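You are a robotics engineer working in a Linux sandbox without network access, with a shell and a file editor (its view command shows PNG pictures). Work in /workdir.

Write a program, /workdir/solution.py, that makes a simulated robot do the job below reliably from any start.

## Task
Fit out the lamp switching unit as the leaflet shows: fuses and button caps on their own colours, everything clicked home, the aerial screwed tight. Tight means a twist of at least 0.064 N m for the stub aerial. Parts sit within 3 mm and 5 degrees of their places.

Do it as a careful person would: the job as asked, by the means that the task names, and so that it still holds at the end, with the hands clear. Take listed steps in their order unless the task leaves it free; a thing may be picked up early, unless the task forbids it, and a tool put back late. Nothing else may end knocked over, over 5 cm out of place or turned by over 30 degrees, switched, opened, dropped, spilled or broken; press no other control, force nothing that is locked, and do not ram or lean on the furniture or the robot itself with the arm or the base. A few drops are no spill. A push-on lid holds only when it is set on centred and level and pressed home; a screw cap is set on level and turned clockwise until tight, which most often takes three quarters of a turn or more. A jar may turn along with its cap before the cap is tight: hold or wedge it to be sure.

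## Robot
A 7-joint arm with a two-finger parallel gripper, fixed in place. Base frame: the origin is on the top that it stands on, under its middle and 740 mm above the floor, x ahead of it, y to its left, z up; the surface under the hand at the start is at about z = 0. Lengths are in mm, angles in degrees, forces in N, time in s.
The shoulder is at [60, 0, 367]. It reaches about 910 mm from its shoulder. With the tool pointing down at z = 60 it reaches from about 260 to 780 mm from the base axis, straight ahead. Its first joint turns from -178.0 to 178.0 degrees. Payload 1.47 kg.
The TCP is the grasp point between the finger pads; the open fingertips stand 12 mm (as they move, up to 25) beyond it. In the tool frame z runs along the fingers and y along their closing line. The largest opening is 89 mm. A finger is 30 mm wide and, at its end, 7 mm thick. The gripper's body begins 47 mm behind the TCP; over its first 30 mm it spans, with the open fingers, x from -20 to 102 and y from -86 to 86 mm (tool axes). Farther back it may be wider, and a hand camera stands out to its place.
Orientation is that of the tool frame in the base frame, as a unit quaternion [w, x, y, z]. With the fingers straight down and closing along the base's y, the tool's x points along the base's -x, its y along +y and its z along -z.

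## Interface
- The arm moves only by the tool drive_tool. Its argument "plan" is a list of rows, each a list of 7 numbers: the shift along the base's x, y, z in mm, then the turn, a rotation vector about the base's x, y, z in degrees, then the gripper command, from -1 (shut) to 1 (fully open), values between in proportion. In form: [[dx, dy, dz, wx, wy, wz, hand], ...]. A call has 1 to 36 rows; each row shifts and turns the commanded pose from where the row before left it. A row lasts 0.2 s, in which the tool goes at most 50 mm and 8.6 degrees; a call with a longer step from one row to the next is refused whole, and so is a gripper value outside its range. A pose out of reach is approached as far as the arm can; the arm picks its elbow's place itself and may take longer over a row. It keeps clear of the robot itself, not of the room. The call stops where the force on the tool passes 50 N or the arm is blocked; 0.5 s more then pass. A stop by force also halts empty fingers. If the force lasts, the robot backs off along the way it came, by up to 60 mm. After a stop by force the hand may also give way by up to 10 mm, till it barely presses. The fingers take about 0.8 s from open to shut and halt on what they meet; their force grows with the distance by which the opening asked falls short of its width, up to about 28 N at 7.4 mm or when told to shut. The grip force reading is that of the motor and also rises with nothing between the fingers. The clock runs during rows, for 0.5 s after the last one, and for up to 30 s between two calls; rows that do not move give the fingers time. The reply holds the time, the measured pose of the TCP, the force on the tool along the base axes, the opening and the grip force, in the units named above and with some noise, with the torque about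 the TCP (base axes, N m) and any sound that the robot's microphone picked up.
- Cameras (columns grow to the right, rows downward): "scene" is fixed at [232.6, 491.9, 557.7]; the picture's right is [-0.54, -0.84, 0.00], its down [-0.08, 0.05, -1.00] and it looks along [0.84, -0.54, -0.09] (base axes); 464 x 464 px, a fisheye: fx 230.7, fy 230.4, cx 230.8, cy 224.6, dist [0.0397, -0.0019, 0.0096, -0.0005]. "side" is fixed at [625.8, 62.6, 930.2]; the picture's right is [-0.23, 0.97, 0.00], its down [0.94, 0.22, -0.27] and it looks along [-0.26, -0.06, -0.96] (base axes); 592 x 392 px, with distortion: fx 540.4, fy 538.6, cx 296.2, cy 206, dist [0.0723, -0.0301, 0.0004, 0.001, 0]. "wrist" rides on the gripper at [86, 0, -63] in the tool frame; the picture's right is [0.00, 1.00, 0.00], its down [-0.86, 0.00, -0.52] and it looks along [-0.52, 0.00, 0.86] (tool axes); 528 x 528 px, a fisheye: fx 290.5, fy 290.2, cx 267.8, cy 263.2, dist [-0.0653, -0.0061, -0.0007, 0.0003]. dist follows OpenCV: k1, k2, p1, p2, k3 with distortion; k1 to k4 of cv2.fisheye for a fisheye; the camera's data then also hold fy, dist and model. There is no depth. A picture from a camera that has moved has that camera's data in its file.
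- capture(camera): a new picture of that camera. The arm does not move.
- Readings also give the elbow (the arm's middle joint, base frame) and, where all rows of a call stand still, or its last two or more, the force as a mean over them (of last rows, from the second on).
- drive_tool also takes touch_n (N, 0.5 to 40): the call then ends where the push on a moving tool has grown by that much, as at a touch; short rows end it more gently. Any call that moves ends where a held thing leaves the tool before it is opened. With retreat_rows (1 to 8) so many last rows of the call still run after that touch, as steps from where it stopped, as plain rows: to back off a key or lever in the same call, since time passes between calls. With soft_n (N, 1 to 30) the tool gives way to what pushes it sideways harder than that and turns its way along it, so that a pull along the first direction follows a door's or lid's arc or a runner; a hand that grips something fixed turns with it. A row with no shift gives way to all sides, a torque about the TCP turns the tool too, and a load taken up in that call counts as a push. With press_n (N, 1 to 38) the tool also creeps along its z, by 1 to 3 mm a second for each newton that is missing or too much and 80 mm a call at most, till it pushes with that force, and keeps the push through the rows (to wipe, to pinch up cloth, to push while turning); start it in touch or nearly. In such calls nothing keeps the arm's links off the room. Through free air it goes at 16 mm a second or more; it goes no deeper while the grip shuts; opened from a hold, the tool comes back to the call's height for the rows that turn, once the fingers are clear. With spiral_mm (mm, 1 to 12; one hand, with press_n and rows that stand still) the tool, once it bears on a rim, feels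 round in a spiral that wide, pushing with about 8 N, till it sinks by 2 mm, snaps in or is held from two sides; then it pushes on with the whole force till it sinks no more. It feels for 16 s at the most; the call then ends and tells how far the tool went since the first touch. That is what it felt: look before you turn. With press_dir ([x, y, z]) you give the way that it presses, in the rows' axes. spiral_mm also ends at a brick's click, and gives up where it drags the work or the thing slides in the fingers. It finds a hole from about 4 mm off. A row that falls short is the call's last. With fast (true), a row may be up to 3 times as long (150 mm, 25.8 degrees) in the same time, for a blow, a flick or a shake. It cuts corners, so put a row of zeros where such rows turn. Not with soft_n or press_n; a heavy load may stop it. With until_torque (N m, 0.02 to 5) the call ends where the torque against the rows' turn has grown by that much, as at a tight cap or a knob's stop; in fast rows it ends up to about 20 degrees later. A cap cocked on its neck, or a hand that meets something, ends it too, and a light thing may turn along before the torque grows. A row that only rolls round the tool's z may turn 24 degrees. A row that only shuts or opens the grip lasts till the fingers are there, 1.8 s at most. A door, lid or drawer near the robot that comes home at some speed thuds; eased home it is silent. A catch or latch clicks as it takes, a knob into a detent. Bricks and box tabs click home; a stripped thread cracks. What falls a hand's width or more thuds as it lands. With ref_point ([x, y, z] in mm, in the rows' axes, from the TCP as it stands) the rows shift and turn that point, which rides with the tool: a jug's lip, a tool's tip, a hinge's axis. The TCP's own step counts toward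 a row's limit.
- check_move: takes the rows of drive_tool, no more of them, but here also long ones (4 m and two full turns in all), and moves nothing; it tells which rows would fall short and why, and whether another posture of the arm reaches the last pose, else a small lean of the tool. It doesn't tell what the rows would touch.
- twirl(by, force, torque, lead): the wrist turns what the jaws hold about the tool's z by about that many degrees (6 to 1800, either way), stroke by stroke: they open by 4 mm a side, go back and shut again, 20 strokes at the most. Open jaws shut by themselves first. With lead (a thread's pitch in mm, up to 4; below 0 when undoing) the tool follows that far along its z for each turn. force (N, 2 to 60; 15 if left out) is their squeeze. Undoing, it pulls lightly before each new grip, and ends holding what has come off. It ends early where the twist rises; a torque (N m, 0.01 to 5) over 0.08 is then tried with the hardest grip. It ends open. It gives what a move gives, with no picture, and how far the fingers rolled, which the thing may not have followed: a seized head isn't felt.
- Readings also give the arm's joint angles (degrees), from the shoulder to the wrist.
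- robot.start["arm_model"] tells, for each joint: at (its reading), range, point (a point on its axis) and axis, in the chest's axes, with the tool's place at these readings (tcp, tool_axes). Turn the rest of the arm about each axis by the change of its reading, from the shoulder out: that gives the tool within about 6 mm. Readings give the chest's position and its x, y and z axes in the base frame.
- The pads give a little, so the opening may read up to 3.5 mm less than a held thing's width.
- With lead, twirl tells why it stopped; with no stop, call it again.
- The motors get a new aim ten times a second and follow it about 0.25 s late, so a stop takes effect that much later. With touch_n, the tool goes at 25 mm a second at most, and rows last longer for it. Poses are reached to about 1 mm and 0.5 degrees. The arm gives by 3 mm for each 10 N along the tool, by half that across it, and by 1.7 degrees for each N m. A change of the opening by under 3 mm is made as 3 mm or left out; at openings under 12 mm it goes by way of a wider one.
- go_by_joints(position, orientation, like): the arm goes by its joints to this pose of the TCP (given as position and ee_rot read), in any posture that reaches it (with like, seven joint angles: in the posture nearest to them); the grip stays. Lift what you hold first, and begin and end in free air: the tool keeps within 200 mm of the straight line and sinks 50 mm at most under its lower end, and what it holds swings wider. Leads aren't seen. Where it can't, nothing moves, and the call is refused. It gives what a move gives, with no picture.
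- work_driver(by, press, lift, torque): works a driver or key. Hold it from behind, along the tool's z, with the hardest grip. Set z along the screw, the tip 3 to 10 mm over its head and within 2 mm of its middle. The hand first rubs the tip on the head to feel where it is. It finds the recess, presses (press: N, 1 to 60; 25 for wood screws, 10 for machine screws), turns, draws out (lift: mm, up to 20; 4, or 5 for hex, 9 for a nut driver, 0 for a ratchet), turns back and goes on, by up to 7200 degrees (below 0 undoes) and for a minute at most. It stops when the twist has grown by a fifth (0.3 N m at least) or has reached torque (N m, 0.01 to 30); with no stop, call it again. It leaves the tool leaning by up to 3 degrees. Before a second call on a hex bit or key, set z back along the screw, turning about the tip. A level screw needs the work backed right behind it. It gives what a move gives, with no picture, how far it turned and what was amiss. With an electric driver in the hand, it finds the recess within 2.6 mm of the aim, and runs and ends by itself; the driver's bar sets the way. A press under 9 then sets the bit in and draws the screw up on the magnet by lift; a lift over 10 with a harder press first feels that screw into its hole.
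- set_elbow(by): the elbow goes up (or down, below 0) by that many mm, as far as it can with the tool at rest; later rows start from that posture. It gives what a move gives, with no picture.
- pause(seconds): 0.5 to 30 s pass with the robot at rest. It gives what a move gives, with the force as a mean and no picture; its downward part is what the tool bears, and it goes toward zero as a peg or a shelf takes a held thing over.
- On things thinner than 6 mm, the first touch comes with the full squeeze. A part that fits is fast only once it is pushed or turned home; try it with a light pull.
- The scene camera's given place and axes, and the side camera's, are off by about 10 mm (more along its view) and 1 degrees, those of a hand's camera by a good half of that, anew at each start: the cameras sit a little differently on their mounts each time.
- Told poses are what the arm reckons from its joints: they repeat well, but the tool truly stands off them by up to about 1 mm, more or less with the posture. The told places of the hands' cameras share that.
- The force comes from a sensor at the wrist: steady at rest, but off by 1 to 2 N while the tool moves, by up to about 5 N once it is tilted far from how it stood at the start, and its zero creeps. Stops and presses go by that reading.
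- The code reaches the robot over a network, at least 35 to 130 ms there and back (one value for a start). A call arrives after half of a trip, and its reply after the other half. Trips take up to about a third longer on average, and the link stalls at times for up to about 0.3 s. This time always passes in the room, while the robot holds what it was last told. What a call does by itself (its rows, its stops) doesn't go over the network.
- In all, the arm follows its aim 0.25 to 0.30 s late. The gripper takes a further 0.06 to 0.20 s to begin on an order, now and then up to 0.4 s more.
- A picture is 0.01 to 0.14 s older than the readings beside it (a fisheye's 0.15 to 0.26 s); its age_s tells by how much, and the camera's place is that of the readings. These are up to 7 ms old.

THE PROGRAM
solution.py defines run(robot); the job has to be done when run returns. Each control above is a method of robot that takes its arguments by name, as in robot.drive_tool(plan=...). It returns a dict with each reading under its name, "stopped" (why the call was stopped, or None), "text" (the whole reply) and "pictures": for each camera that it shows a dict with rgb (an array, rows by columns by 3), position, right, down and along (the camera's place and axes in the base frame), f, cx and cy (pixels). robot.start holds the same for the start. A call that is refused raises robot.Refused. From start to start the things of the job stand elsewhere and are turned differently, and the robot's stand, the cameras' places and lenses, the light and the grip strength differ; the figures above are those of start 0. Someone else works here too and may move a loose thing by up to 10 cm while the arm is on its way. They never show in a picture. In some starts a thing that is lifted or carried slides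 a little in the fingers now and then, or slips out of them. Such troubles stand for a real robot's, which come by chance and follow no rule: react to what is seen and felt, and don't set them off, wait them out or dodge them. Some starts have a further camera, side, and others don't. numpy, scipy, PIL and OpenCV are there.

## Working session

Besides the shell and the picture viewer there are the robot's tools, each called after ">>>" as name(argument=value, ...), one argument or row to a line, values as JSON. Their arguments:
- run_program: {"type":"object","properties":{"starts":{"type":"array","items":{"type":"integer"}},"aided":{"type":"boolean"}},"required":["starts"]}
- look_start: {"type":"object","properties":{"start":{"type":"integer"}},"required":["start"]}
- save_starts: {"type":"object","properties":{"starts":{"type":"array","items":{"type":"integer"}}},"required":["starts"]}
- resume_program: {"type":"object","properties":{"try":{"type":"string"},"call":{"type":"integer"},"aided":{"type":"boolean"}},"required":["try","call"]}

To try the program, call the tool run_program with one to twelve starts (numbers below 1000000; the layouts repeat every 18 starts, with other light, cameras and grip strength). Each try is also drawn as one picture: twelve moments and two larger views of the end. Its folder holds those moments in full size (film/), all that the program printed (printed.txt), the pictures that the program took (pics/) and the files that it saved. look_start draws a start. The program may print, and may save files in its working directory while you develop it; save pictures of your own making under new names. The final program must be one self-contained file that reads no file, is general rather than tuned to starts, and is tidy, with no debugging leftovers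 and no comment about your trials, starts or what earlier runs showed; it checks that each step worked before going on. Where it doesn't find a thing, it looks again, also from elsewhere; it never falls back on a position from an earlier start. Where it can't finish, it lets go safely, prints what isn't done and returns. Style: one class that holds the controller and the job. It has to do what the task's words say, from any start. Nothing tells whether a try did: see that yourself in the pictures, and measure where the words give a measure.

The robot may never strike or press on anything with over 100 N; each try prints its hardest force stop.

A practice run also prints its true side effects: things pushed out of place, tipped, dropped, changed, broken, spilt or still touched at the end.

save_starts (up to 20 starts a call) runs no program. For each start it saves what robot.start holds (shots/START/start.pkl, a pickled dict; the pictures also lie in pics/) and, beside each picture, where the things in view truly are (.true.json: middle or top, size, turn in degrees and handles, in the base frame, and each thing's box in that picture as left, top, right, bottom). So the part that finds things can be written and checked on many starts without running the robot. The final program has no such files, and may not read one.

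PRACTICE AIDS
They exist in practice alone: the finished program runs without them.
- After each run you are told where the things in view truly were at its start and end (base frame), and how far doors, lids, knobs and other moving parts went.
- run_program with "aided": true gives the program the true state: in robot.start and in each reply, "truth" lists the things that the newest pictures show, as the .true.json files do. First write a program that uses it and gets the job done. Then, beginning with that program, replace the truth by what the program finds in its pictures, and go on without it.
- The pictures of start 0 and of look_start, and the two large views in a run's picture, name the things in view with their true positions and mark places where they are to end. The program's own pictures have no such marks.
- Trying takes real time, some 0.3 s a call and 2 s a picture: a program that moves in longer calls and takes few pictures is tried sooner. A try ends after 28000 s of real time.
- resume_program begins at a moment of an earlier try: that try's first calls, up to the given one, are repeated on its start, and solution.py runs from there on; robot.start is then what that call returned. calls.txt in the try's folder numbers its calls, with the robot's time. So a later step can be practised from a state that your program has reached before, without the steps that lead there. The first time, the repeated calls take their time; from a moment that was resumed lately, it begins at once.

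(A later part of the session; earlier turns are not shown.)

```bash
cd /workdir && cat src/d_find.py
```

```text
# ---------------------------------------------------------------- finding things by colour

AKIN = dict.fromkeys(('yellow', 'brass', 'orange'), ('yellow', 'brass', 'orange'))
RESTS = dict(fuse=[spin(X, 90), spin(Y, 90), spin(X, 180), np.eye(3)],
             cap=[np.eye(3), spin(X, 90), spin(X, 180)],
             relay=[spin(X, 90), np.eye(3), spin(Y, 90), spin(X, 180)],
             radio=[np.eye(3), spin(X, 180), spin(Y, 75), spin(Y, -75)],
             aerial=[spin(X, 94), np.eye(3)], rack=[np.eye(3)])


def chroma_of(rgb):
    total = rgb.sum(-1) + 15
    return ((rgb[..., 0] - rgb[..., 1]) / total,
            (rgb[..., 2] - (rgb[..., 0] + rgb[..., 1]) / 2) / total, total)


def colour_balance(pictures):
    """Gains that give the bench top, the commonest bluish colour in view, its usual hue."""
    rgb = np.vstack([cv2.blur(np.asarray(p, np.float32), (3, 3))[::3, ::3].reshape(-1, 3)
                     for p in pictures])
    chroma, usual = np.stack(chroma_of(rgb)[:2], 1), chroma_of(PALETTE[TABLE])[:2]
    cells, index, counts = np.unique(np.round(chroma / 0.015), axis=0, return_inverse=True,
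                                     return_counts=True)
    peak = np.argmax(counts * np.exp(-0.5 * (length(cells * 0.015 - usual) / 0.05) ** 2))
    near = length(chroma - chroma[index.ravel() == peak].mean(0)) < 0.025
    gains = PALETTE[TABLE] / np.median(rgb[near], 0)
    return (gains / gains.mean()).astype(np.float32)


def read_colours(view, balance):
    """Balance a view and work out how well each pixel suits each material."""
    view.rgb = view.raw * balance
    red, blue, total = chroma_of(cv2.GaussianBlur(view.rgb, (0, 0), 0.7))
    misses = []
    for _, (a, b), (c, d), scatter, _ in LOOKS.values():
        share = (((red - a) * (c - a) + (blue - b) * (d - b)) / ((c - a) ** 2 + (d - b) ** 2)).clip(0, 1)
        misses.append(((red - a - share * (c - a)) ** 2 + (blue - b - share * (d - b)) ** 2)
                      / scatter ** 2)
    bench = total[misses[TABLE] < 2]
    level = float(np.median(bench)) if len(bench) > 3000 else 343.0
    view.rgb *= 343 / level
    light = np.log(total / level)
    view.suits = np.array([np.exp(-0.5 * (miss + ((light - light.clip(*look[4])) / 0.2) ** 2))
                           for miss, look in zip(misses, LOOKS.values())], np.float16)
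    view.floor = view.suits[TABLE]


def forget(view, hiding):
    """Start explaining a view afresh, knowing only what hides the bench."""
    grid = np.dstack(np.indices(view.floor.shape)[::-1])
    view.rays = rays_through(view, grid[::2, ::2].reshape(-1, 2) + 0.5).astype(np.float32)
    view.open = in_frame(view, grid, 2)
    view.open[int(view.centre[1] + 0.53 * view.focal[1]):] = False
    view.ground = view.floor.copy()
    explain(view, [view.hand, Record(form=STAND, frame=np.eye(4))] + hiding)


def explain(view, things):
    """Take the pixels that known things account for out of the search for new ones."""
    seen = cast(things, view.camera[:3, 3], view.rays)[1].reshape(view.open[::2, ::2].shape)
    for material in set(np.unique(seen)) - {TABLE}:
        covered = cv2.resize(cv2.dilate((seen == material).astype(np.uint8), np.ones((3, 3))),
                             view.open.shape[::-1], interpolation=cv2.INTER_NEAREST) > 0
        if material in (FINGER, OTHER):
            view.open &= ~covered
        else:
            view.ground[covered] = np.maximum(view.ground[covered], view.suits[material][covered])


def pixels_of(view, points):
    """Row and column of the pixels that show the points, and whether the view is open there."""
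    pixels = project(view, points)
    columns, rows = np.moveaxis(np.round(pixels).astype(int), -1, 0)
    where = rows.clip(0, view.open.shape[0] - 1), columns.clip(0, view.open.shape[1] - 1)
    return where, view.open[where] & in_frame(view, pixels)


def likeness(views, form, frames, thinning=1):
    """For each frame: the pixels' net vote for the shape lying so, their count, the share seen."""
    keep = np.flatnonzero(form.materials[form.owner] != OTHER)[::thinning]
    points, materials = carry(frames, form.points[keep]), form.materials[form.owner[keep]]
    outward = form.outward[keep] @ frames[:, :3, :3].swapaxes(1, 2)
    votes, count, whole = np.zeros((3, len(frames)))
    for view in views:
        sights = view.camera[:3, 3] - points
        sizes = ((outward * sights).sum(-1).clip(0) / length(sights) ** 3
                 * form.areas[keep] * thinning * view.focal.prod())
        where, shown = pixels_of(view, points)
        odds = view.suits[(materials,) + where] - np.maximum(view.ground[where], 0.25)
        votes += (sizes * shown * odds).sum(1)
        count += (sizes * shown).sum(1)
        whole += sizes.sum(1)
    return votes, count + 1e-6, count / (whole + 1e-6)


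def agreement(views, thing):
    votes, count, _ = likeness(views, thing.form, thing.frame[None], 2)
    return votes[0] / count[0]


def is_plain(part, least):
    """Whether a part's colours and outlines, taken together, bear out where it is thought to be."""
    return part.match + part.support > least and min(part.match, part.support) > 0.1


def climb(score, frame, pivot, spread, rounds=4, axes=np.eye(3)):
    """Improve a frame by trying ever smaller shifts and turns along the given axes."""
    random = np.random.default_rng(0)
    for scale in 0.55 ** np.arange(rounds):
        steps = random.normal(size=(50, 6)) * spread * scale
        steps[0] = 0
        about = pose(axes, carry(frame, pivot))
        moves = np.tile(np.eye(4), (len(steps), 1, 1))
        moves[:, :3, :3], moves[:, :3, 3] = spin(steps[:, 3:]), steps[:, :3]
        frames = about @ moves @ inverse(about) @ frame
        scores = score(frames)
        frame = frames[scores.argmax()]
    return scores.max(), frame


def broad(mask, cells):
    """The parts of a mask that are at least so many cells wide."""
    return cv2.morphologyEx(mask.astype(np.uint8), cv2.MORPH_OPEN, np.ones((cells, cells)))


def blobs(view, colour, least, most):
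    """Pixels at the middles of unexplained patches of a colour, within a range of sizes in mm2."""
    mask = (view.suits[MATERIALS.index(colour)] - view.ground > 0.35) & view.open
    _, _, stats, middles = cv2.connectedComponentsWithStats(mask.astype(np.uint8))
    places, eye = on_plane(view, middles[1:], 5), view.camera[:3, 3]
    areas = stats[1:, 4] * length(places - eye) ** 2 / view.focal.prod()
    return middles[1:][(areas > least) & (areas < most) & (stats[1:, 4] > 7)
                       & (length(places - eye) < 800) & (length(places) < 1000)]


def surround(views, place, radius):
    """The share of a ring round a place that is bench top or otherwise accounted for."""
    ring = place + radius * toward(np.arange(0, 360, 10)[:, None])
    looks = [(view,) + pixels_of(view, ring) for view in views]
    return 1 - (sum(((view.ground[where] < 0.25) & shown).sum() for view, where, shown in looks)
                / max(12, sum(shown.sum() for _, _, shown in looks)))


def views_of(views, place, most=3):
    showing = [view for view in views if pixels_of(view, place)[1]]
    return sorted(showing, key=lambda view: length(view.camera[:3, 3] - place))[:most]


def resting(form, axes, support=0.0):
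    """The frame of a shape that lies turned so on a level support, its origin over zero."""
    return pose(axes, Z * (support - (form.corners @ axes[2]).min()))


def heart_of(form, colour):
    """The middle of those surfaces of a shape that have a colour."""
    own = form.materials[form.owner] == MATERIALS.index(colour)
    return np.average(form.points[own], 0, form.areas[own])


def lay(views, pixel, kind, colour, supports, spread):
    """The ways for a part to lie so that its colour shows at a pixel of the first view.

    There is one for each side that it may rest on, the likeliest first.
    """
    def score(frames):
        return likeness(views, form, frames, 2)[0]

    def best_on(axes, support):
        frames = yaws @ resting(form, axes, support)
        hearts = carry(frames, heart[None])[:, 0]
        frames[:, :3, 3] += on_plane(views[0], pixel, hearts[0, 2]) - hearts
        return climb(score, frames[score(frames).argmax()], heart, spread, 3 + 2 * (max(spread) > 8))

    form = part_shape(kind, colour)
    heart, yaws = heart_of(form, colour), pose_stack(spin(Z * np.arange(0, 360, 15)[:, None]))
    found = []
    for axes in RESTS[kind]:
        votes, frame = max((best_on(axes, support) for support in supports), key=itemgetter(0))
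        found.append(Record(kind=kind, colour=colour, form=form, frame=frame, views=views,
                            votes=votes - 0.08 * abs(votes) * bool(found)))
    return sorted(found, key=lambda part: -part.votes)


def pose_stack(axes):
    frames = np.tile(np.eye(4), (len(axes), 1, 1))
    frames[:, :3, :3] = axes
    return frames


def find_parts(views, kinds, supports, wanted=lambda place: True):
    """Parts in unexplained patches; where readings compete for a patch, the best one gets it."""
    guesses = []
    for kind, colour in kinds:
        sizes, radius, slide = ((500, 6000), 90, 12) if kind == 'rack' else ((20, 1800), 42, 2.5)
        seeds = [(view, pixel, on_plane(view, pixel, 7)) for view in views
                 for pixel in blobs(view, colour, *sizes)]
        done = []
        for view, pixel, place in sorted(seeds, key=lambda s: length(s[0].camera[:3, 3] - s[2])):
            if any(length(place - other) < 18 for other in done) or not wanted(place):
                continue
            showing = [view] + [other for other in views_of(views, place) if other is not view][:2]
            if surround(showing, place, radius) > 0.6:
                done.append(place)
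                guesses += lay(showing, pixel, kind, colour, supports(place),
                               (slide, slide, 0, 0, 0, 7))[:1]
    found = []
    for guess in sorted(guesses, key=lambda guess: -guess.votes):
        votes, count, _ = likeness(guess.views, guess.form, guess.frame[None])
        guess.match = votes[0] / count[0]
        if guess.match > 0.15 and votes[0] > max(10, 0.5 * guess.votes):
            found.append(guess)
            for view in views:
                explain(view, [guess])
    return found


def find_unit(views, form):
    """The frame at which the unit best suits the large green patches, and how well."""
    yaws = pose_stack(spin(Z * np.arange(0, 360, 12)[:, None]))
    shifts = [(x, y, 0) for x in range(-60, 61, 20) for y in range(-60, 61, 20)]
    places = [on_plane(view, pixel, BOARD) for view in views
              for pixel in blobs(view, 'green', 4000, 50000)]
    best, done = (0.0, None), []
    for place in places:
        if any(length(place - other) < 50 for other in done):
            continue
        done.append(place)
        showing = views_of(views, place)
        frames = np.vstack([pose(place=place * [1, 1, 0] + shift) @ yaws for shift in shifts])
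        for first in frames[np.argsort(-likeness(showing, form, frames, 13)[0])[:3]]:
            for axes in (np.eye(3), spin(Z, 180)):
                _, frame = climb(lambda tried: likeness(showing, form, tried, 3)[0],
                                 first @ pose(axes), 0 * Z, [8, 8, 0, 0, 0, 4])
                votes, count, seen = likeness(showing, form, frame[None])
                match = votes[0] / count[0] * min(1, seen[0] / 0.5)
                best = max(best, (match, frame), key=itemgetter(0))
    return best


def on_leaflet(places):
    """Points of the leaflet's face, from how far across it and up from its foot they lie."""
    return LEAFLET_FOOT + np.array(list(places), float) @ [X, LEAFLET_SLOPE]


def in_front(view, frames):
    """Whether the camera is on the printed side of the leaflet at each frame."""
    sights = view.camera[:3, 3] - carry(frames, LEAFLET_FOOT[None])[:, 0]
    return (sights * (frames[:, :3, :3] @ np.cross(X, LEAFLET_SLOPE))).sum(1) > 20


def find_leaflet(views, wanted=lambda frame: True):
    """The frame at which the leaflet's white margin and green drawings show best, and how well."""
    margin = [(x, 0) for x in np.linspace(-195, 195, 14)]
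    margin += [(x, up) for x in (-210, 210) for up in np.linspace(10, 250, 9)]
    sides = np.repeat(np.eye(3), [14, 9, 9], 0)
    probes = [on_leaflet(margin + step * sides @ [(0, 1), (1, 0), (-1, 0)]) for step in (16, -16)]
    probes.append(on_leaflet((x + aside, up) for x, up in DRAWINGS for aside in (-20, 0, 20)))
    tints = [[cv2.blur(view.suits[MATERIALS.index(material)].astype(np.float32), (size, size))
              for material, size in (('grey', 3), ('green', 7))] for view in views]

    def score(frames):
        edges = ink = 0
        for view, (white, green) in zip(views, tints):
            (inner, shown), (outer, also), (drawn, too) = (
                pixels_of(view, carry(frames, points)) for points in probes)
            paper = np.maximum(white[inner], green[inner])
            votes = paper * (0.3 + view.floor[outer]) - view.floor[inner] - 0.3
            edges = edges + (votes * shown * also) @ sides * in_front(view, frames)[:, None]
            ink = ink + ((green[drawn].clip(0, 0.4) - 0.1) * too).sum(1) * in_front(view, frames)
        return np.minimum(edges.sum(1) + 2 * edges.min(1) + 5 * ink, 15 * ink)

    frames = []
    for view in views:
        bench = broad(view.floor > 0.3, 5)
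        for contour in cv2.findContours(bench, cv2.RETR_LIST, cv2.CHAIN_APPROX_NONE)[0]:
            if len(contour) > 150:
                rim = on_plane(view, contour[::5, 0].astype(float), 0)
                for place, run in zip(rim, np.roll(rim, 4, 0) - np.roll(rim, -4, 0)):
                    frames += [pose(spin(Z, bearing(side * run)), place) @ pose(place=-LEAFLET_FOOT)
                               for side in (-1, 1) if 200 < length(place) < 1100]
    frames = np.array(list(filter(wanted, frames)))
    if not len(frames):
        return 0.0, None
    return max((climb(score, first, LEAFLET_FOOT, [12, 12, 0, 0, 0, 3], 5)
                for first in frames[np.argsort(-score(frames))[:8]]), key=itemgetter(0))


def leaflet_misfit(view, frame):
    """How many points show bench where the leaflet should be, or paper just off its foot."""
    face = on_leaflet(itertools.product(range(-190, 191, 20), (22, 45, 70)))
    before = [(x, -ahead, 0) for x in range(-190, 191, 20) for ahead in (115, 135)]
    beside = on_leaflet(itertools.product((-270, -250, -230, 230, 250, 270), (10, 20, 30)))
    misfit = 0
    for points, material in ((face, 'table'), (before, 'white'), (beside, 'white')):
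        points = carry(frame, points)
        where, shown = pixels_of(view, points)
        shown &= length(points - view.camera[:3, 3]) < 550
        misfit += (shown & (view.suits[MATERIALS.index(material)][where] > 0.5)).sum()
    return misfit * in_front(view, frame[None])[0]


def refit_leaflet(views, leaflet):
    face = Record(form=LEAFLET_FACE, frame=leaflet.frame)
    refine(views, face, [], [10, 10, 0.01, 0.01, 0.01, 3], (10, 6, 3))
    leaflet.frame = face.frame


def showing(view, part, others):
    """The share of a part's unhidden surface that has its own colour in a view."""
    form, eye = part.form, view.camera[:3, 3]
    sights = carry(part.frame, form.points) - eye
    sizes = -(form.outward @ part.frame[:3, :3].T * unit_length(sights)).sum(1) * form.areas
    unhidden = cast([part, view.hand] + others, eye, unit_length(sights))[0] > length(sights) - 0.1
    sizes = sizes.clip(0) * unhidden
    suits = view.suits[(form.materials[form.owner],) + pixels_of(view, eye + sights)[0]]
    return sizes @ suits / (sizes.sum() + 1)


def standing_height(view, seat, home, unit):
    """How far above its home a part shows in its socket, or None if it isn't there."""
    fit, best = FITS[seat.kind], (0.15, None)
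    for rise in np.arange(0, fit.mouth - fit.home + 1, 2):
        part = Record(form=seat.form, frame=shifted(home, rise * Z))
        support = refine([view], part, [unit], [0.15, 0.15, 2, 0.5, 0.5, 0.3], (3, 2, 2))
        score = support * showing(view, part, [unit])
        if score > best[0]:
            best = score, float((part.frame - home)[2, 3])
    return best[1]
```

```bash
cd /workdir && cat src/e_grips.py src/dev_tail.py
```

```text
# ---------------------------------------------------------------- ways to hold a part

def lowest(tool, gap):
    """The height of the fingers' lowest corner."""
    return carry(tool, fingertip_corners(round(gap, 1)))[:, 2].min()


@lru_cache(maxsize=None)
def fingertip_corners(gap):
    return np.vstack([corners for material, corners in finger_solids(gap) if material == 'finger'])


def underside(part):
    return carry(part.frame, part.form.corners)[:, 2].min()


def closing_axes(part):
    """Level lines, in a part's own axes, along which the fingers can close on it."""
    up = part.frame[2, :3]
    if part.kind not in ROUND:
        axes = [X, Y, Z]
    elif abs(up[2]) > 0.7:
        axes = [toward(angle) for angle in range(0, 180, 20)]
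    else:
        axes = [unit_length(np.cross(Z, up))] + [Z] * (part.kind == 'cap')
    return [side * axis for axis in axes for side in (1, -1) if abs(axis @ up) < 0.4]


def width_along(part, axis):
    return 12.8 if part.kind == 'aerial' else float(np.ptp(part.form.corners @ axis))


def awkwardness(tool):
    """A cost that grows as the tool turns away from the arm's easiest way to hold it."""
    return length(turn_between(pose(facing(bearing(tool[:3, 3]), 10)), tool)) / 150


def holding(part, tool, axis):
    """A part as it will be held; chances counts the tries at its socket that this grip gets."""
    return Record(kind=part.kind, colour=part.colour, form=part.form, axis=axis, chances=0,
                  width=width_along(part, axis), hold=settled(inverse(tool) @ part.frame, axis, part))


def grip(held, tool, cost):
    """Ways to come at a grip: with the fingers well open or barely so, steeply or more flatly."""
    found = []
    for play, steepness, extra in ((12, 0.7, 0), (5, 0.7, 1.5), (5, -0.2, 3)):
        rise = unit_length(steepness * Z - tool[:3, 2])
        back = max(55, (62 - lowest(tool, held.width)) / rise[2])
        path = [shifted(tool, rise * share * back + 4 * Z) for share in (1, 0.6, 0.3, 0.1, 0)]
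        found.append(Record(path=path + [tool], gaps=[held.width + play], held=held,
                            cost=cost + extra + awkwardness(tool)))
    return found


def fitting_grips(part):
    """Grips on a part as it lies in which it can go straight to its socket."""
    fit, up, found = FITS[part.kind], part.frame[2, :3], []
    standing = up[2] > 0.9
    leans = (0, 15, -15, 30, -30) if standing else (fit.lean, fit.lean - 3)
    for axis, lean, extra in itertools.product(closing_axes(part), leans, fit.spare):
        side = np.cross(Z, axis)
        if not (standing or side @ up > 0.8) or (part.kind == 'radio' and axis @ X):
            continue
        along = -np.cos(np.radians(lean)) * Z - np.sin(np.radians(lean)) * side
        width = width_along(part, axis)
        tool = part.frame @ pose(np.array([np.cross(axis, along), axis, along]).T,
                                 (fit.free + extra) * Z - fingertip(width) * along)
        short = underside(part) + fit.lift - lowest(tool, width)
        tool = shifted(tool, max(short, 0) * Z if standing else tool[:3, 0] * short / tool[2, 0])
        if pad_cover(part, tool, axis) > 4:
            found += grip(holding(part, tool, axis), tool, abs(lean - leans[0]) / 12 + extra / 2)
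    return found


def carrying_grips(part):
    """All grips on a part as it lies that will do to carry it somewhere better."""
    found = []
    middle = carry(part.frame, 20 * Z) if part.kind == 'aerial' else middle_of(part)
    height = np.ptp(carry(part.frame, part.form.corners)[:, 2])
    for axis, tilt, shift, lift in itertools.product(
            closing_axes(part), range(-36, 61, 12), range(-20, 21, 4), (0.8, 4, 10)):
        axes = facing(bearing(part.frame[:3, :3] @ axis) + 90, tilt)
        width = width_along(part, axis)
        tool = pose(axes, middle - fingertip(width) * axes[:, 2] + shift * axes[:, 0])
        tool = shifted(tool, (underside(part) + lift - lowest(tool, width)) * Z)
        if lift < height - 3 and (cover := pad_cover(part, tool, axis)) > 3:
            held = holding(part, tool, axis)
            off_middle = max(0, abs(carry(inverse(tool), middle)[0]) - 8)
            cost = (20 / cover + off_middle / 8 + abs(tilt - 10) / 60 + 1.5 * abs(axis[2])
                    + min([stance.cost for stance in stances(held)], default=np.inf))
            found += grip(held, tool, cost) if cost < np.inf else []
    return found


def pad_cover(part, tool, axis):
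    """The area of the part's flanks, in mm2, that lies under the less covered of the pads."""
    points, areas = skin(part.kind, part.colour)
    width, across = width_along(part, axis), points @ axis
    x, _, z = carry(inverse(tool) @ part.frame, points).T
    under = (abs(x) < 14.5) & (z < fingertip(width) - 1)
    middle = (across.min() + across.max()) / 2
    return min(areas[under & (side * (across - middle) > width / 2 - 1.2)].sum() for side in (1, -1))


@lru_cache(maxsize=None)
def skin(kind, colour):
    form = shape(part_shape(kind, colour).solids, 0.9)
    return form.points, form.areas


def settled(hold, axis, part):
    """A part's pose in the hand once the pads have squared and centred it."""
    along = hold[:3, :3] @ axis
    square = Rotation.align_vectors([Y * np.sign(along[1])], [along])[0].as_matrix()
    middle = middle_of(Record(form=part.form, frame=hold))
    return pose(square, middle * [1, 0, 1]) @ pose(place=-middle) @ hold


def seatings(held, home):
    """Ways to bring a held part down toward its home, which is a frame in the room."""
    fit, found = FITS[held.kind], []
    angles = range(0, 360, 15) if held.kind in ROUND else range(0, 360, 180)
    travel = fit.mouth - fit.home
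    for angle in angles[:1] if held.kind == 'radio' else angles:
        tool = home @ pose(spin(Z, angle)) @ inverse(held.hold)
        top = max(travel + 40, 70 - lowest(tool, held.width))
        for short, extra in fit.shorts:
            found.append(Record(
                path=[shifted(tool, rise * Z) for rise in (top, top / 2, travel, short)],
                gaps=[held.width, held.width + 7], short=short,
                cost=awkwardness(tool) + extra))
    return found


def stances(held):
    """Ways to hold a part on the bench, over the origin, or as little above it as the hand allows.

    The radio board leans when it is set on edge, so as to tip the right way.
    """
    first, found = X if abs(held.axis[2]) > 0.5 else Z, []
    for up in [side * axis for axis in (first, np.cross(first, held.axis)) for side in (1, -1)]:
        if up[2] < -0.5 or (up[2] > 0.5 and held.kind in TOPPLING):
            continue
        x, _, z = held.hold[:3, :3] @ (up + 0.25 * Z * (held.kind == 'radio'))
        tool = pose(facing(0, np.degrees(np.arctan2(x, -z))))
        part = Record(form=held.form, frame=tool @ held.hold)
        tool = shifted(tool, -middle_of(part) * [1, 1, 0] - underside(part) * Z)
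        body = carry(tool, hand_points(round(held.width))[1])
        drop = max(0.0, 0.6 - lowest(tool, held.width), 8 - body[:, 2].min())
        if drop < 16:
            unsteady = 3 * abs(up[0]) if held.kind == 'fuse' else -2 * up[2]
            found.append(Record(tool=tool, drop=drop, cost=drop / 2 + unsteady))
    return found


def layings(held, spot):
    """Ways to put a held part down at a spot on the bench, each with the part as it then lies."""
    found = []
    for stance, heading in itertools.product(stances(held), range(0, 360, 30)):
        tool = pose(spin(Z, heading), spot) @ stance.tool
        found.append(Record(
            path=[shifted(tool, (stance.drop + rise) * Z) for rise in (70, 35, 12, 0)],
            part=Record(kind=held.kind, colour=held.colour, form=held.form, frame=tool @ held.hold),
            gaps=[held.width, held.width + 14], cost=stance.cost))
    return found


def downward_ways(place, headings, gap, rise):
    """Ways to bring the fingertips straight down to a place."""
    tools = [pose(facing(heading, 0), place + fingertip(gap) * Z) for heading in headings]
    return [Record(path=[shifted(tool, share * rise * Z) for share in (1, 0.5, 0.1, 0)],
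                   gaps=[gap], cost=awkwardness(tool)) for tool in tools]


# ======================= development tail: logging only
import pickle, time, traceback, copy, resource
np.set_printoptions(precision=1, suppress=True, linewidth=200)
RESUME = None
STOP_AFTER = None
ONLY = None
CAP = 4200
class Counted:
    def __init__(s, r): s.r, s.n, s.start, s.Refused, s.truth, s.t = r, 0, r.start, r.Refused, [], 0; s.shots = []; s.hops = []; s.q = np.array(r.start['joint angles'])
    def __getattr__(s, name):
        def call(**k):
            try: o = getattr(s.r, name)(**k)
            except s.r.Refused as e:
                print(f'   #{s.n} REFUSED {name}', str(e)[:150], s.q, np.array(k.get('like', 0)), np.array(k.get('position', 0))); s.hops.append((s.q, k, None)); raise
            s.n += 1
            if name == 'go_by_joints':
                s.hops.append((s.q, k, o['joint angles'])); pickle.dump(s.hops, open('hops.pkl', 'wb'))
            q0, s.q = s.q, np.array(o.get('joint angles', s.q))
            s.t = o.get('time_s', s.t)
            if name == 'capture': s.truth = o.get('truth') or []
            odd = [l for l in o['text'].splitlines() if l.startswith(('heard', 'out of', 'stopped', 'fingers rolled', 'strokes')) and 'as much as was asked' not in l]
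            if odd: print(f'   #{s.n} {name}', ' | '.join(odd)[:260])
            if name == 'go_by_joints' and abs(np.array(o['joint angles']) - k['like']).max() > 30: print(f'   #{s.n} POSTURE', q0, np.array(k['like']), s.q)
            return o
        return call
def six(F): return np.r_[F[:3, 3], Rotation.from_matrix(F[:3, :3]).as_rotvec(degrees=True)]
def ang(T): return f'{T[:3,3].round()} h{bearing(np.cross(T[:3,1],-Z)):.0f} t{np.degrees(np.arctan2(T[2,0],-T[2,2])):.0f}'
def brief(p): return f'{p.colour[:3]}{p.kind[:3]}{middle_of(p).round(1)} up{p.frame[2,:3]} m{p.match:.2f} s{getattr(p,"support",0):.2f}'
_standing, _refine = standing_height, refine
class Dev(Fitter):
    def say(s, *a): print(f'#{s.robot.n} t{s.robot.t:.0f}/{time.time()-s.t0:.0f}', *a, flush=True)
    def near_truth(s, place, r=25):
        return [(t['name'], t['centre'], t.get('yaw'), t.get('tilt')) for t in s.robot.truth if length(np.array(t['centre']) - place) < r and 'unit' not in t['name']]
    def photograph(s):
        try: return super().photograph()
        finally: s.note()
    def note(s):
        s.shots.append(dict(call=s.robot.n, tool=s.tool, gap=s.gap, truth=s.robot.truth, unit=s.unit and s.unit.frame, held=s.held and (s.held.kind, s.held.colour, s.held.hold),
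                            rises=[x.rise for x in s.seats], mount=s.mount, balance=s.balance, leaflet=s.leaflet and s.leaflet.frame))
        pickle.dump(s.shots, open('shots.pkl', 'wb'))
    def survey(s):
        views = super().survey()
        s.say('survey', len(views), 'unit', six(s.unit.frame)[[0, 1, 5]], 'leaflet', six(s.leaflet.frame)[[0, 1, 5]])
        return views
    def study(s):
        if RESUME: return
        super().study()
        s.say('study', s.printed, 'mount', six(s.mount).round(2).tolist(), 'unit', six(s.unit.frame), 'leaflet', six(s.leaflet.frame)[[0, 1, 5]])
        print('     ', ' | '.join(brief(p) for p in s.loose))
    def fill(s, seat):
        if ONLY is None or any(seat is s.seats[i] for i in ONLY): super().fill(seat)
    def advance(s, seat):
        st = {k: v for k, v in s.__dict__.items() if k not in ('robot', 'shots', 'troubles')}
        st['loose'] = [Record(**{k: v for k, v in p.__dict__.items() if k != 'views'}) for p in s.loose]
        if time.time() - s.t0 > CAP: raise SystemExit
        if s.save: pickle.dump(st, open(f'state_{s.robot.n}.pkl', 'wb'))
        try: super().advance(seat)
        except ValueError: print(traceback.format_exc()); raise
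        if STOP_AFTER and STOP_AFTER(s, seat): raise SystemExit
    def search(s, turn):
        super().search(turn); s.say('search', f'pic{len(s.shots)}', ang(s.tool))
    def take_stock(s, views, wanted=None):
        f = super().take_stock(views, wanted)
        if len(views) == 1: print(f'      pic{len(s.shots)} stock:', ' | '.join(brief(p) for p in f))
        return f
    def find(s, seat):
        p = super().find(seat); s.say('FOUND', brief(p), 'propped' * bool(s.props_of(p)), s.near_truth(middle_of(p))); return p
    def pick(s, part, way):
        s.say(f'pick pic{len(s.shots)}', brief(part), 'direct' if way.held.chances else 'CARRY', f'tot{way.total:.1f}', ang(way.path[-1]), f'gap{way.gaps[0]:.0f} q', s.joints.round())
        planned = way.held.hold
        super().pick(part, way)
        print('      gap', s.gap, 'hold-planned', six(s.held.hold @ inverse(planned))[3:], s.held.hold[:3, 3] - planned[:3, 3])
    def put_down(s, seat):
        super().put_down(seat); s.say('put down', brief(s.loose[-1]))
    def sees_unit(s, view, about=BOARD * Z):
        a = s.unit.frame; ok = super().sees_unit(view, about)
        print(f'      pic{len(s.shots)} unit', ok, f'sup{s.last_support[0]:.2f} agree{agreement(view[-1:], s.unit):.2f}', carry(inverse(a) @ s.unit.frame, about) - about, f'{six(inverse(a) @ s.unit.frame)[5]:.2f}')
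        return ok
    def follow_unit(s):
        r = super().follow_unit(); s.say('follow unit', r, six(s.unit.frame)[[0, 1, 5]]); return r
    def true_hold(s, view, way):
        part = view.load[0]; a = part.frame; m0 = middle_of(s.in_hand()[0]); r = super().true_hold(view, way)
        tr = s.near_truth(middle_of(part), 14); m1 = middle_of(s.in_hand()[0])
        print(f'      inhand sup{s.last_support[0]:.2f} shift', (part.frame - a)[:3, 3] @ view.camera[:3, :2], r, 'mid', m0, 'moved', m1 - m0, tr)
        return r
    def bear_down(s, limit):
        tr = []; z0 = s.tool[:3, 3]
        try:
            for load in super().bear_down(limit):
                tr.append(f'{z0[2]-s.tool[2,3]:.1f}:{load:.1f}'); yield load
        finally:
            ax = s.unit.frame[:3, :3]; print('      push', ' '.join(tr), 'side', ((s.tool[:3, 3] - z0) @ ax)[:2], 'F', ((s.force - s.zero) @ ax)[:2])
    def insert(s, seat, way):
        s.say('insert', seat.colour, seat.kind, ang(way.path[2]), 'lean', (inverse(s.unit.frame) @ way.path[2])[:2, 2], 'short', way.short, 'q', s.joints.round())
        super().insert(seat, way)
        print('      in: tool-mouth', ((s.tool - way.path[2])[:3, 3] @ s.unit.frame[:3, :3]), 'unit z', round(s.unit.frame[2, 3], 1), 'fast', seat.fast)
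    def press(s, seat):
        s.say('PRESS', seat.colour, seat.kind); super().press(seat)
    def gauge(s, seat, view=None):
        try: super().gauge(seat, view)
        finally: s.say(f'gauge pic{len(s.shots)}', seat.colour, seat.kind, 'rise', seat.rise and round(seat.rise, 1), 'fast', seat.fast, s.scores, s.near_truth(s.home_of(seat)[:3, 3] + 15 * Z, 22))
def refine(*a, **k):
    r = _refine(*a, **k); Dev.last_support[0] = r; return r
_showing = showing
def showing(view, part, others):
    r = _showing(view, part, others); Dev.scores.append(f'{Dev.last_support[0]:.2f}*{r:.2f}'); return r
def standing_height(*a):
    Dev.scores.clear(); return _standing(*a)
Dev.last_support, Dev.scores = [0], []
def run(robot):
    r = Counted(robot)
    if RESUME:
        f = Dev.__new__(Dev); f.__dict__.update(pickle.load(open(RESUME, 'rb'))); f.robot = r; r.n = int(RESUME.split('_')[-1][:-4]); f.heed(robot.start)
        f.troubles = RuntimeError, ValueError, robot.Refused
    else: f = Dev(r)
    f.t0, f.shots, f.save = time.time(), [], True
    if RESUME:
        f.save = False
    try: f.work()
    except SystemExit: pass
    except Exception: print(traceback.format_exc())
    f.say('END', [(x.kind[0], x.rise and round(x.rise, 1)) for x in f.seats], 'MB', resource.getrusage(resource.RUSAGE_SELF).ru_maxrss // 1000, 'cpu', round(time.process_time()))
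```

```bash
cd /workdir && cat src/a_geom.py src/b_models.py
```

```text
"""Fit out the lamp switching unit: fuses, button caps, relays, radio board, aerial.

All lengths are in mm, angles in degrees and poses are 4 x 4 matrices. Things are modelled as
sets of convex solids, which serve both to find them in the wrist camera's pictures and to keep
the arm clear of them.
"""
import itertools
from contextlib import suppress
from functools import lru_cache
from operator import itemgetter
from types import SimpleNamespace as Record

import cv2
import numpy as np
from scipy.spatial.transform import Rotation

X, Y, Z = np.eye(3)

# Per material: its usual colour; the ends of the stretch of chroma (red less green, blue less
# the two) that it covers from washed out to full; the scatter across it; its range of log light.
LOOKS = dict(
    table=((80, 107, 141), (-0.066, 0.12), (-0.088, 0.158), 0.014, (-1.4, 0.5)),
    green=((35, 90, 55), (-0.07, 0), (-0.38, -0.025), 0.025, (-1.8, 0.4)),
    black=((24, 24, 28), (0, 0), (-0.025, 0.085), 0.028, (-4, -0.75)),
    socket=((24, 24, 28), (0, 0), (-0.025, 0.085), 0.35, (-4, -0.7)),
    finger=((28, 29, 33), (0, 0), (-0.025, 0.085), 0.028, (-4, -0.75)),
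    blue=((35, 75, 185), (-0.075, 0.23), (-0.15, 0.52), 0.028, (-1.8, 0.6)),
    white=((205, 205, 210), (0, 0), (-0.022, 0.055), 0.018, (-0.15, 1.5)),
    orange=((200, 95, 40), (0.12, -0.115), (0.39, -0.39), 0.028, (-1.6, 0.6)),
    purple=((115, 55, 165), (0.045, 0.095), (0.2, 0.34), 0.025, (-1.8, 0.7)),
    red=((180, 35, 42), (0.11, -0.045), (0.68, -0.31), 0.025, (-1.8, 0.7)),
    yellow=((205, 180, 45), (0.02, -0.12), (0.078, -0.46), 0.02, (-1.2, 0.9)),
    brass=((160, 125, 45), (0.03, -0.1), (0.135, -0.43), 0.028, (-1.8, 0.7)),
    grey=((150, 150, 156), (0, 0), (-0.025, 0.055), 0.018, (-0.9, 1.5)),
    metal=((140, 140, 146), (0, 0), (-0.02, 0.05), 0.025, (-0.5, 1.5)),
    rack=((85, 85, 92), (0, 0), (-0.025, 0.06), 0.018, (-2.5, 0.6)))
MATERIALS = list(LOOKS) + ['other']
PALETTE = np.array([look[0] for look in LOOKS.values()] + [(0, 0, 0)], float)
TABLE, FINGER, OTHER = map(MATERIALS.index, ('table', 'finger', 'other'))


# ---------------------------------------------------------------- poses

def spin(axis, degrees=1.0):
    return Rotation.from_rotvec(np.multiply(axis, degrees), degrees=True).as_matrix()


def turn_between(start, end):
    """Rotation vector, in the outer axes, that takes one pose's orientation to another's."""
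    return Rotation.from_matrix(end[:3, :3] @ start[:3, :3].T).as_rotvec(degrees=True)


def pose(axes=np.eye(3), place=(0, 0, 0)):
    result = np.eye(4)
    result[:3, :3], result[:3, 3] = axes, place
    return result


def shifted(frame, shift):
    return pose(frame[:3, :3], frame[:3, 3] + shift)


def inverse(frame):
    return pose(frame[:3, :3].T, -frame[:3, :3].T @ frame[:3, 3])


def carry(frame, points):
    return np.asarray(points, float) @ np.swapaxes(frame[..., :3, :3], -1, -2) + (
        frame[:3, 3] if frame.ndim == 2 else frame[..., None, :3, 3])


def twist(six):
    return pose(spin(six[3:]), six[:3])


def length(vectors):
    return np.linalg.norm(vectors, axis=-1)


def unit_length(vectors):
    return vectors / (length(vectors)[..., None] + 1e-12)


def bearing(vector):
    return np.degrees(np.arctan2(vector[1], vector[0]))


def toward(heading):
    return spin(Z, heading) @ X


def facing(heading, tilt):
    """Tool axes with the camera's side toward heading, raised by tilt from pointing down."""
    return spin(Z, heading) @ spin(Y, -tilt) @ np.diag([1.0, -1.0, -1.0])


# ---------------------------------------------------------------- convex solids

def prism(material, outline, low, high, at=(0, 0), taper=1.0):
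    outline = np.asarray(outline, float)
    rings = [np.c_[outline * scale + at, np.full(len(outline), z)]
             for scale, z in ((1.0, low), (taper, high))]
    return material, np.vstack(rings)


def block(material, width, depth, low, high, at=(0, 0)):
    outline = np.array([[1, -1], [1, 1], [-1, 1], [-1, -1]]) * [width / 2, depth / 2]
    return prism(material, outline, low, high, at)


def span(material, xs, ys, zs):
    return block(material, np.ptp(xs), np.ptp(ys), min(zs), max(zs), (np.mean(xs), np.mean(ys)))


def drum(material, diameter, low, high, at=(0, 0), taper=1.0, sides=24):
    angles = np.arange(sides) * 2 * np.pi / sides
    return prism(material, np.c_[np.cos(angles), np.sin(angles)] * diameter / 2, low, high, at,
                 taper)


def moved(solid, frame):
    return solid[0], carry(frame, solid[1])


def shape(solids, step=2.0):
    """Face planes, edges and evenly spread surface samples of a set of convex solids."""
    normals, centres, firsts, edges, samples = [], [], [], [], []
    for index, (_, corners) in enumerate(solids):
        n, first = len(corners) // 2, len(normals)
        firsts.append(first)
        faces = [corners[:n][::-1], corners[n:]]
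        for i in range(n):
            j = (i + 1) % n
            faces.append(corners[[i, j, n + j, n + i]])
            edges += [(corners[i], corners[j], first, first + 2 + i, index),
                      (corners[n + i], corners[n + j], first + 1, first + 2 + i, index),
                      (corners[j], corners[n + j], first + 2 + i, first + 2 + j, index)]
        for face in faces:
            middle = face.mean(0)
            here, there = face - middle, np.roll(face, -1, 0) - middle
            areas = length(np.cross(here, there)) / 2
            normals.append(unit_length(np.cross(here, there).sum(0)))
            centres.append(middle)
            count = max(1, round(areas.sum() / step ** 2))
            order = np.arange(count) + 0.5
            sector = order / count * len(face)
            k, part = sector.astype(int), (sector % 1)[:, None]
            reach = np.sqrt((order * 0.618034 + 0.19) % 1)[:, None] * (count > 1)
            points = middle + reach * (here[k] * (1 - part) + there[k] * part)
            samples += [(p, normals[-1], areas.sum() / count, index) for p in points]
    form = Record(solids=solids, materials=np.array([MATERIALS.index(s[0]) for s in solids]),
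                  normals=np.array(normals), centres=np.array(centres), firsts=firsts,
                  levels=np.sum(np.multiply(normals, centres), 1),
                  faces=[slice(a, b) for a, b in zip(firsts, firsts[1:] + [None])],
                  corners=np.vstack([s[1] for s in solids]),
                  edges=[np.array(column) for column in zip(*edges)])
    samples = [np.array(column) for column in zip(*samples)]
    bare = distance(form, samples[0] + 0.02 * samples[1]) > 0
    form.points, form.outward, form.areas, form.owner = (column[bare] for column in samples)
    return form


def distance(form, points):
    """Distance of points from a shape; below zero inside, and a little short off its edges."""
    heights = points @ form.normals.T - form.levels
    return np.maximum.reduceat(heights, form.firsts, axis=-1).min(-1)


def outline_points(solids, step):
    """Points along all edges of the solids, and a coarser scatter over their faces."""
    form = shape(solids, 1.5 * step)
    along = [np.linspace(a, b, int(length(b - a) / step) + 2) for a, b in zip(*form.edges[:2])]
    return np.unique(np.round(np.vstack(along + [form.points]), 1), axis=0)


def cast(scene, origin, rays):
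    """Range and material of the first solid that each ray meets among the scene's things."""
    ranges = np.full(len(rays), np.inf)
    materials = np.full(len(rays), TABLE)
    for thing in scene:
        form, eye = thing.form, carry(inverse(thing.frame), origin)
        local = rays @ thing.frame[:3, :3]
        gaps = form.levels - form.normals @ eye
        for (material, corners), faces in zip(form.solids, form.faces):
            sights = unit_length(corners - eye)
            ahead = unit_length(sights.sum(0))
            cone = (sights @ ahead).min()
            near = np.flatnonzero(local @ ahead >= (cone if cone > 0 else -1))
            slopes = form.normals[faces] @ local[near].T
            crossings = gaps[faces, None] / np.where(slopes == 0, 1e-12, slopes)
            enter = np.where(slopes < 0, crossings, 0).max(0)
            leave = np.where(slopes >= 0, crossings, ranges[near]).min(0)
            hit = (enter > 0) & (enter < np.minimum(leave, ranges[near]))
            ranges[near[hit]], materials[near[hit]] = enter[hit], MATERIALS.index(material)
    return ranges, materials


# ---------------------------------------------------------------- what things look like

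FUSE_COLOURS = ('purple', 'red', 'yellow')
CAP_COLOURS = ('blue', 'white', 'orange')
COLUMNS = (-82.0, -24.0, 34.0)
FUSE_ROW, CAP_ROW, RELAY_ROW = -9.0, -45.0, 32.0
RADIO_AT, JACK_AT = (88.0, -25.0), (88.0, 45.0)
BOARD = 8.0

# Per kind of part: the height of its underside when home and as it first meets its socket; how
# much of it the fingers leave free, and what may be added to that; their height over the bench
# and their lean where it is picked up lying; how far short of home it may be let go, and at what
# cost; the push that it is given while held.
FITS = dict(
    fuse=Record(home=7.6, mouth=17.5, free=16.0, spare=(0,), lift=0.7, lean=31,
                shorts=((0, 0), (2.8, 6), (4.2, 10)), push=18),
    cap=Record(home=14.5, mouth=20.4, free=4.0, spare=(0, 1.5, 4), lift=2.0, lean=33,
               shorts=((0, 0), (1.5, 3)), push=15),
    relay=Record(home=8.1, mouth=16.0, free=22.5, spare=(0, 1.5, 4), lift=2.5, lean=37,
                 shorts=((0, 0), (3.5, 3)), push=20),
    radio=Record(home=8.3, mouth=14.0, free=3.5, spare=(0, 1.5), lift=2.0, lean=33,
                 shorts=((0, 0), (1.6, 3)), push=22),
    aerial=Record(home=14.4, mouth=21.5, free=15.5, spare=(0, 1.5, 4), lift=2.5, lean=37,
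                  shorts=((3.1, 0),), push=7))
ROUND, TOPPLING, BLADED = ('cap', 'aerial'), ('fuse', 'aerial'), ('fuse', 'relay')


@lru_cache(maxsize=None)
def part_shape(kind, colour):
    """A part upright as it is fitted, the origin in the middle of its underside."""
    if kind == 'fuse':
        solids = [block(colour, 19, 5.1, 6.8, 19.5)]
        solids += [block('metal', 5.1, 0.8, 0, 6.8, (side * 4.7, 0)) for side in (-1, 1)]
    elif kind == 'cap':
        solids = [drum(colour, 20, 0, 13, taper=0.89, sides=32)]
    elif kind == 'relay':
        solids = [block('black', 28, 21, 0, 8.5), block('blue', 28, 21, 8.5, 35)]
    elif kind == 'radio':
        solids = [block('black', 19.5, 31.5, 0, 7), block('red', 24, 40, 7, 8.6),
                  block('metal', 15.4, 16, 8.6, 12, (0, 6.5)),
                  block('black', 7.3, 7.3, 8.6, 9.6, (0, -10.4))]
    elif kind == 'rack':
        solids = [block('rack', 150, 26, 0, 3)]
        solids += [block('rack', 24.7, 10.7, 3, 13, (x, 0)) for x in (-46, 0, 46)]
    else:
        solids = [drum('brass', 14, 0, 9), drum('black', 12.8, 9, 25, taper=0.96),
                  drum('black', 12.3, 25, 52, taper=0.65), drum('black', 8, 52, 54, taper=0.7)]
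    return shape(solids, dict(relay=3, radio=2.5, rack=4).get(kind, 1.8))


@lru_cache(maxsize=None)
def unit_shape(pads=('other',) * 3, discs=('other',) * 3, fitted=()):
    """The unit, its x axis toward the radio's end, with any printed colours and fitted parts."""
    solids = [block('green', 234, 150, 0, BOARD)]
    for side in (-1, 1):
        solids += [block('grey', 243, 2.5, 0, 13.2, (0, side * 78.25)),
                   block('grey', 2.5, 159, 0, 13.2, (side * 120.25, 0)),
                   block('other', 238, 2, 0, BOARD, (0, side * 76)),
                   block('other', 2, 154, 0, BOARD, (side * 118, 0)),
                   block('other', 18, 27, 0, 3, (side * 131, 0))]
    for x, pad, disc in zip(COLUMNS, pads, discs):
        solids += [block(pad, 36, 16.1, BOARD, BOARD + 0.4, (x, FUSE_ROW)),
                   drum(disc, 29.8, BOARD, BOARD + 0.4, (x, CAP_ROW), sides=32),
                   block('socket', 24.7, 10.4, BOARD, 17.5, (x, FUSE_ROW)),
                   block('socket', 33.3, 26.1, BOARD, 15.2, (x, RELAY_ROW)),
                   block('socket', 13.2, 13.2, BOARD, 14.3, (x, CAP_ROW)),
                   drum('other', 7, 14.3, 20, (x, CAP_ROW), sides=8),
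                   block('other', 22, 10, BOARD, 20, (x, 65.5)),
                   block('other', 50, 9, BOARD, BOARD + 0.1, (x, -67.5))]
    solids += [block('socket', 24.8, 36.5, BOARD, 13.3, RADIO_AT),
               drum('other', 10, BOARD, 11, JACK_AT, sides=6),
               drum('brass', 6.2, 11, 19.5, JACK_AT, sides=12)]
    for kind, colour, place in fitted:
        solids += [moved(solid, pose(place=place)) for solid in part_shape(kind, colour).solids]
    return shape(solids, 6.0)


def seats_of(pads, discs):
    """The unit's seats in the leaflet's order; rise is how far a part in one stands above home."""
    rows = (('fuse', pads, FUSE_ROW), ('cap', discs, CAP_ROW), ('relay', ['blue'] * 3, RELAY_ROW))
    seats = [(kind, colour, (x, y)) for kind, colours, y in rows
             for colour, x in zip(colours, COLUMNS)]
    seats += [('radio', 'red', RADIO_AT), ('aerial', 'brass', JACK_AT)]
    return [Record(kind=kind, colour=colour, form=part_shape(kind, colour), rise=None, fast=False,
                   place=at + (FITS[kind].home,), doubted=[], tried=[], spots=[], presses=0)
            for kind, colour, at in seats]


def fingertip(gap):
    """How far the fingertips stand beyond the TCP at an opening."""
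    return np.sqrt(55 ** 2 - (gap / 2 - 9) ** 2) - 30.04


def finger_solids(gap):
    solids = []
    for side in (-1, 1):
        for material, half, corner, ys, (front, back) in (
                ('finger', 15, 2, (0, 2), (1.2, 32)), ('finger', 16, 2.3, (2, 7), (0.2, 32)),
                ('finger', 8, 0.1, (7, 13.8), (11, 40)), ('other', 15, 0.1, (0, 22), (32, 60)),
                ('other', 11, 0.1, (0, 43), (48, 85))):
            tip, root = fingertip(gap) - front, fingertip(gap) - back
            profile = [(half, root), (half, tip - corner), (half - corner, tip),
                       (corner - half, tip), (-half, tip - corner), (-half, root)]
            solids.append(moved(prism(material, profile, *sorted(side * (gap / 2 + np.array(ys)))),
                                pose(spin(X, 90))))
    return solids


BODY_SOLIDS = [span('other', (-32, 33), (-56, 56), (-150, -45)),
               span('other', (-61, -32), (-28, 28), (-125, -81)),
               span('other', (33, 80), (-18, 18), (-150, -85)),
               moved(block('other', 24, 32, -33, 0),
                     pose(spin(Y, -31.2), (86, 0, -70)))]
STAND = shape([span('other', (-135, 136), (-130, 220), (63, 100)),
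               drum('other', 250, 0, 63, sides=20),
               drum('other', 220, 100, 150, sides=12),
               drum('other', 150, 100, 430, (60, 0), sides=12),
               drum('other', 120, 100, 900, (-100, 160), sides=8)], 100)
LEAFLET, LEAFLET_FACE = (
    shape([moved(prism(material, profile, -half, half), pose(np.array([Y, Z, X]).T))], 30)
    for material, profile, half in (('other', [(-100, 0), (102, 0), (54, 273)], 215),
                                    ('white', [(-94, 2), (-93, 2), (56, 266)], 210)))
LEAFLET_FOOT, LEAFLET_SLOPE = np.array([0, -94, 2.0]), unit_length(np.array([0, 150, 264.0]))
DRAWINGS = ((-153, 192), (-51, 192), (51, 192), (153, 192), (-160, 62), (-65, 35), (52, 70),
            (153, 65))


@lru_cache(maxsize=None)
def hand_points(gap):
    """Surface points of the fingers and of the rest of the hand, in the tool's frame."""
    solids = finger_solids(gap)
    return (outline_points([s for s in solids if s[0] == 'finger'], 4),
            outline_points([s for s in solids if s[0] == 'other'] + BODY_SOLIDS, 14))


@lru_cache(maxsize=None)
def hand_shape(gap):
    return shape(finger_solids(gap) + BODY_SOLIDS[:1], 40)
```

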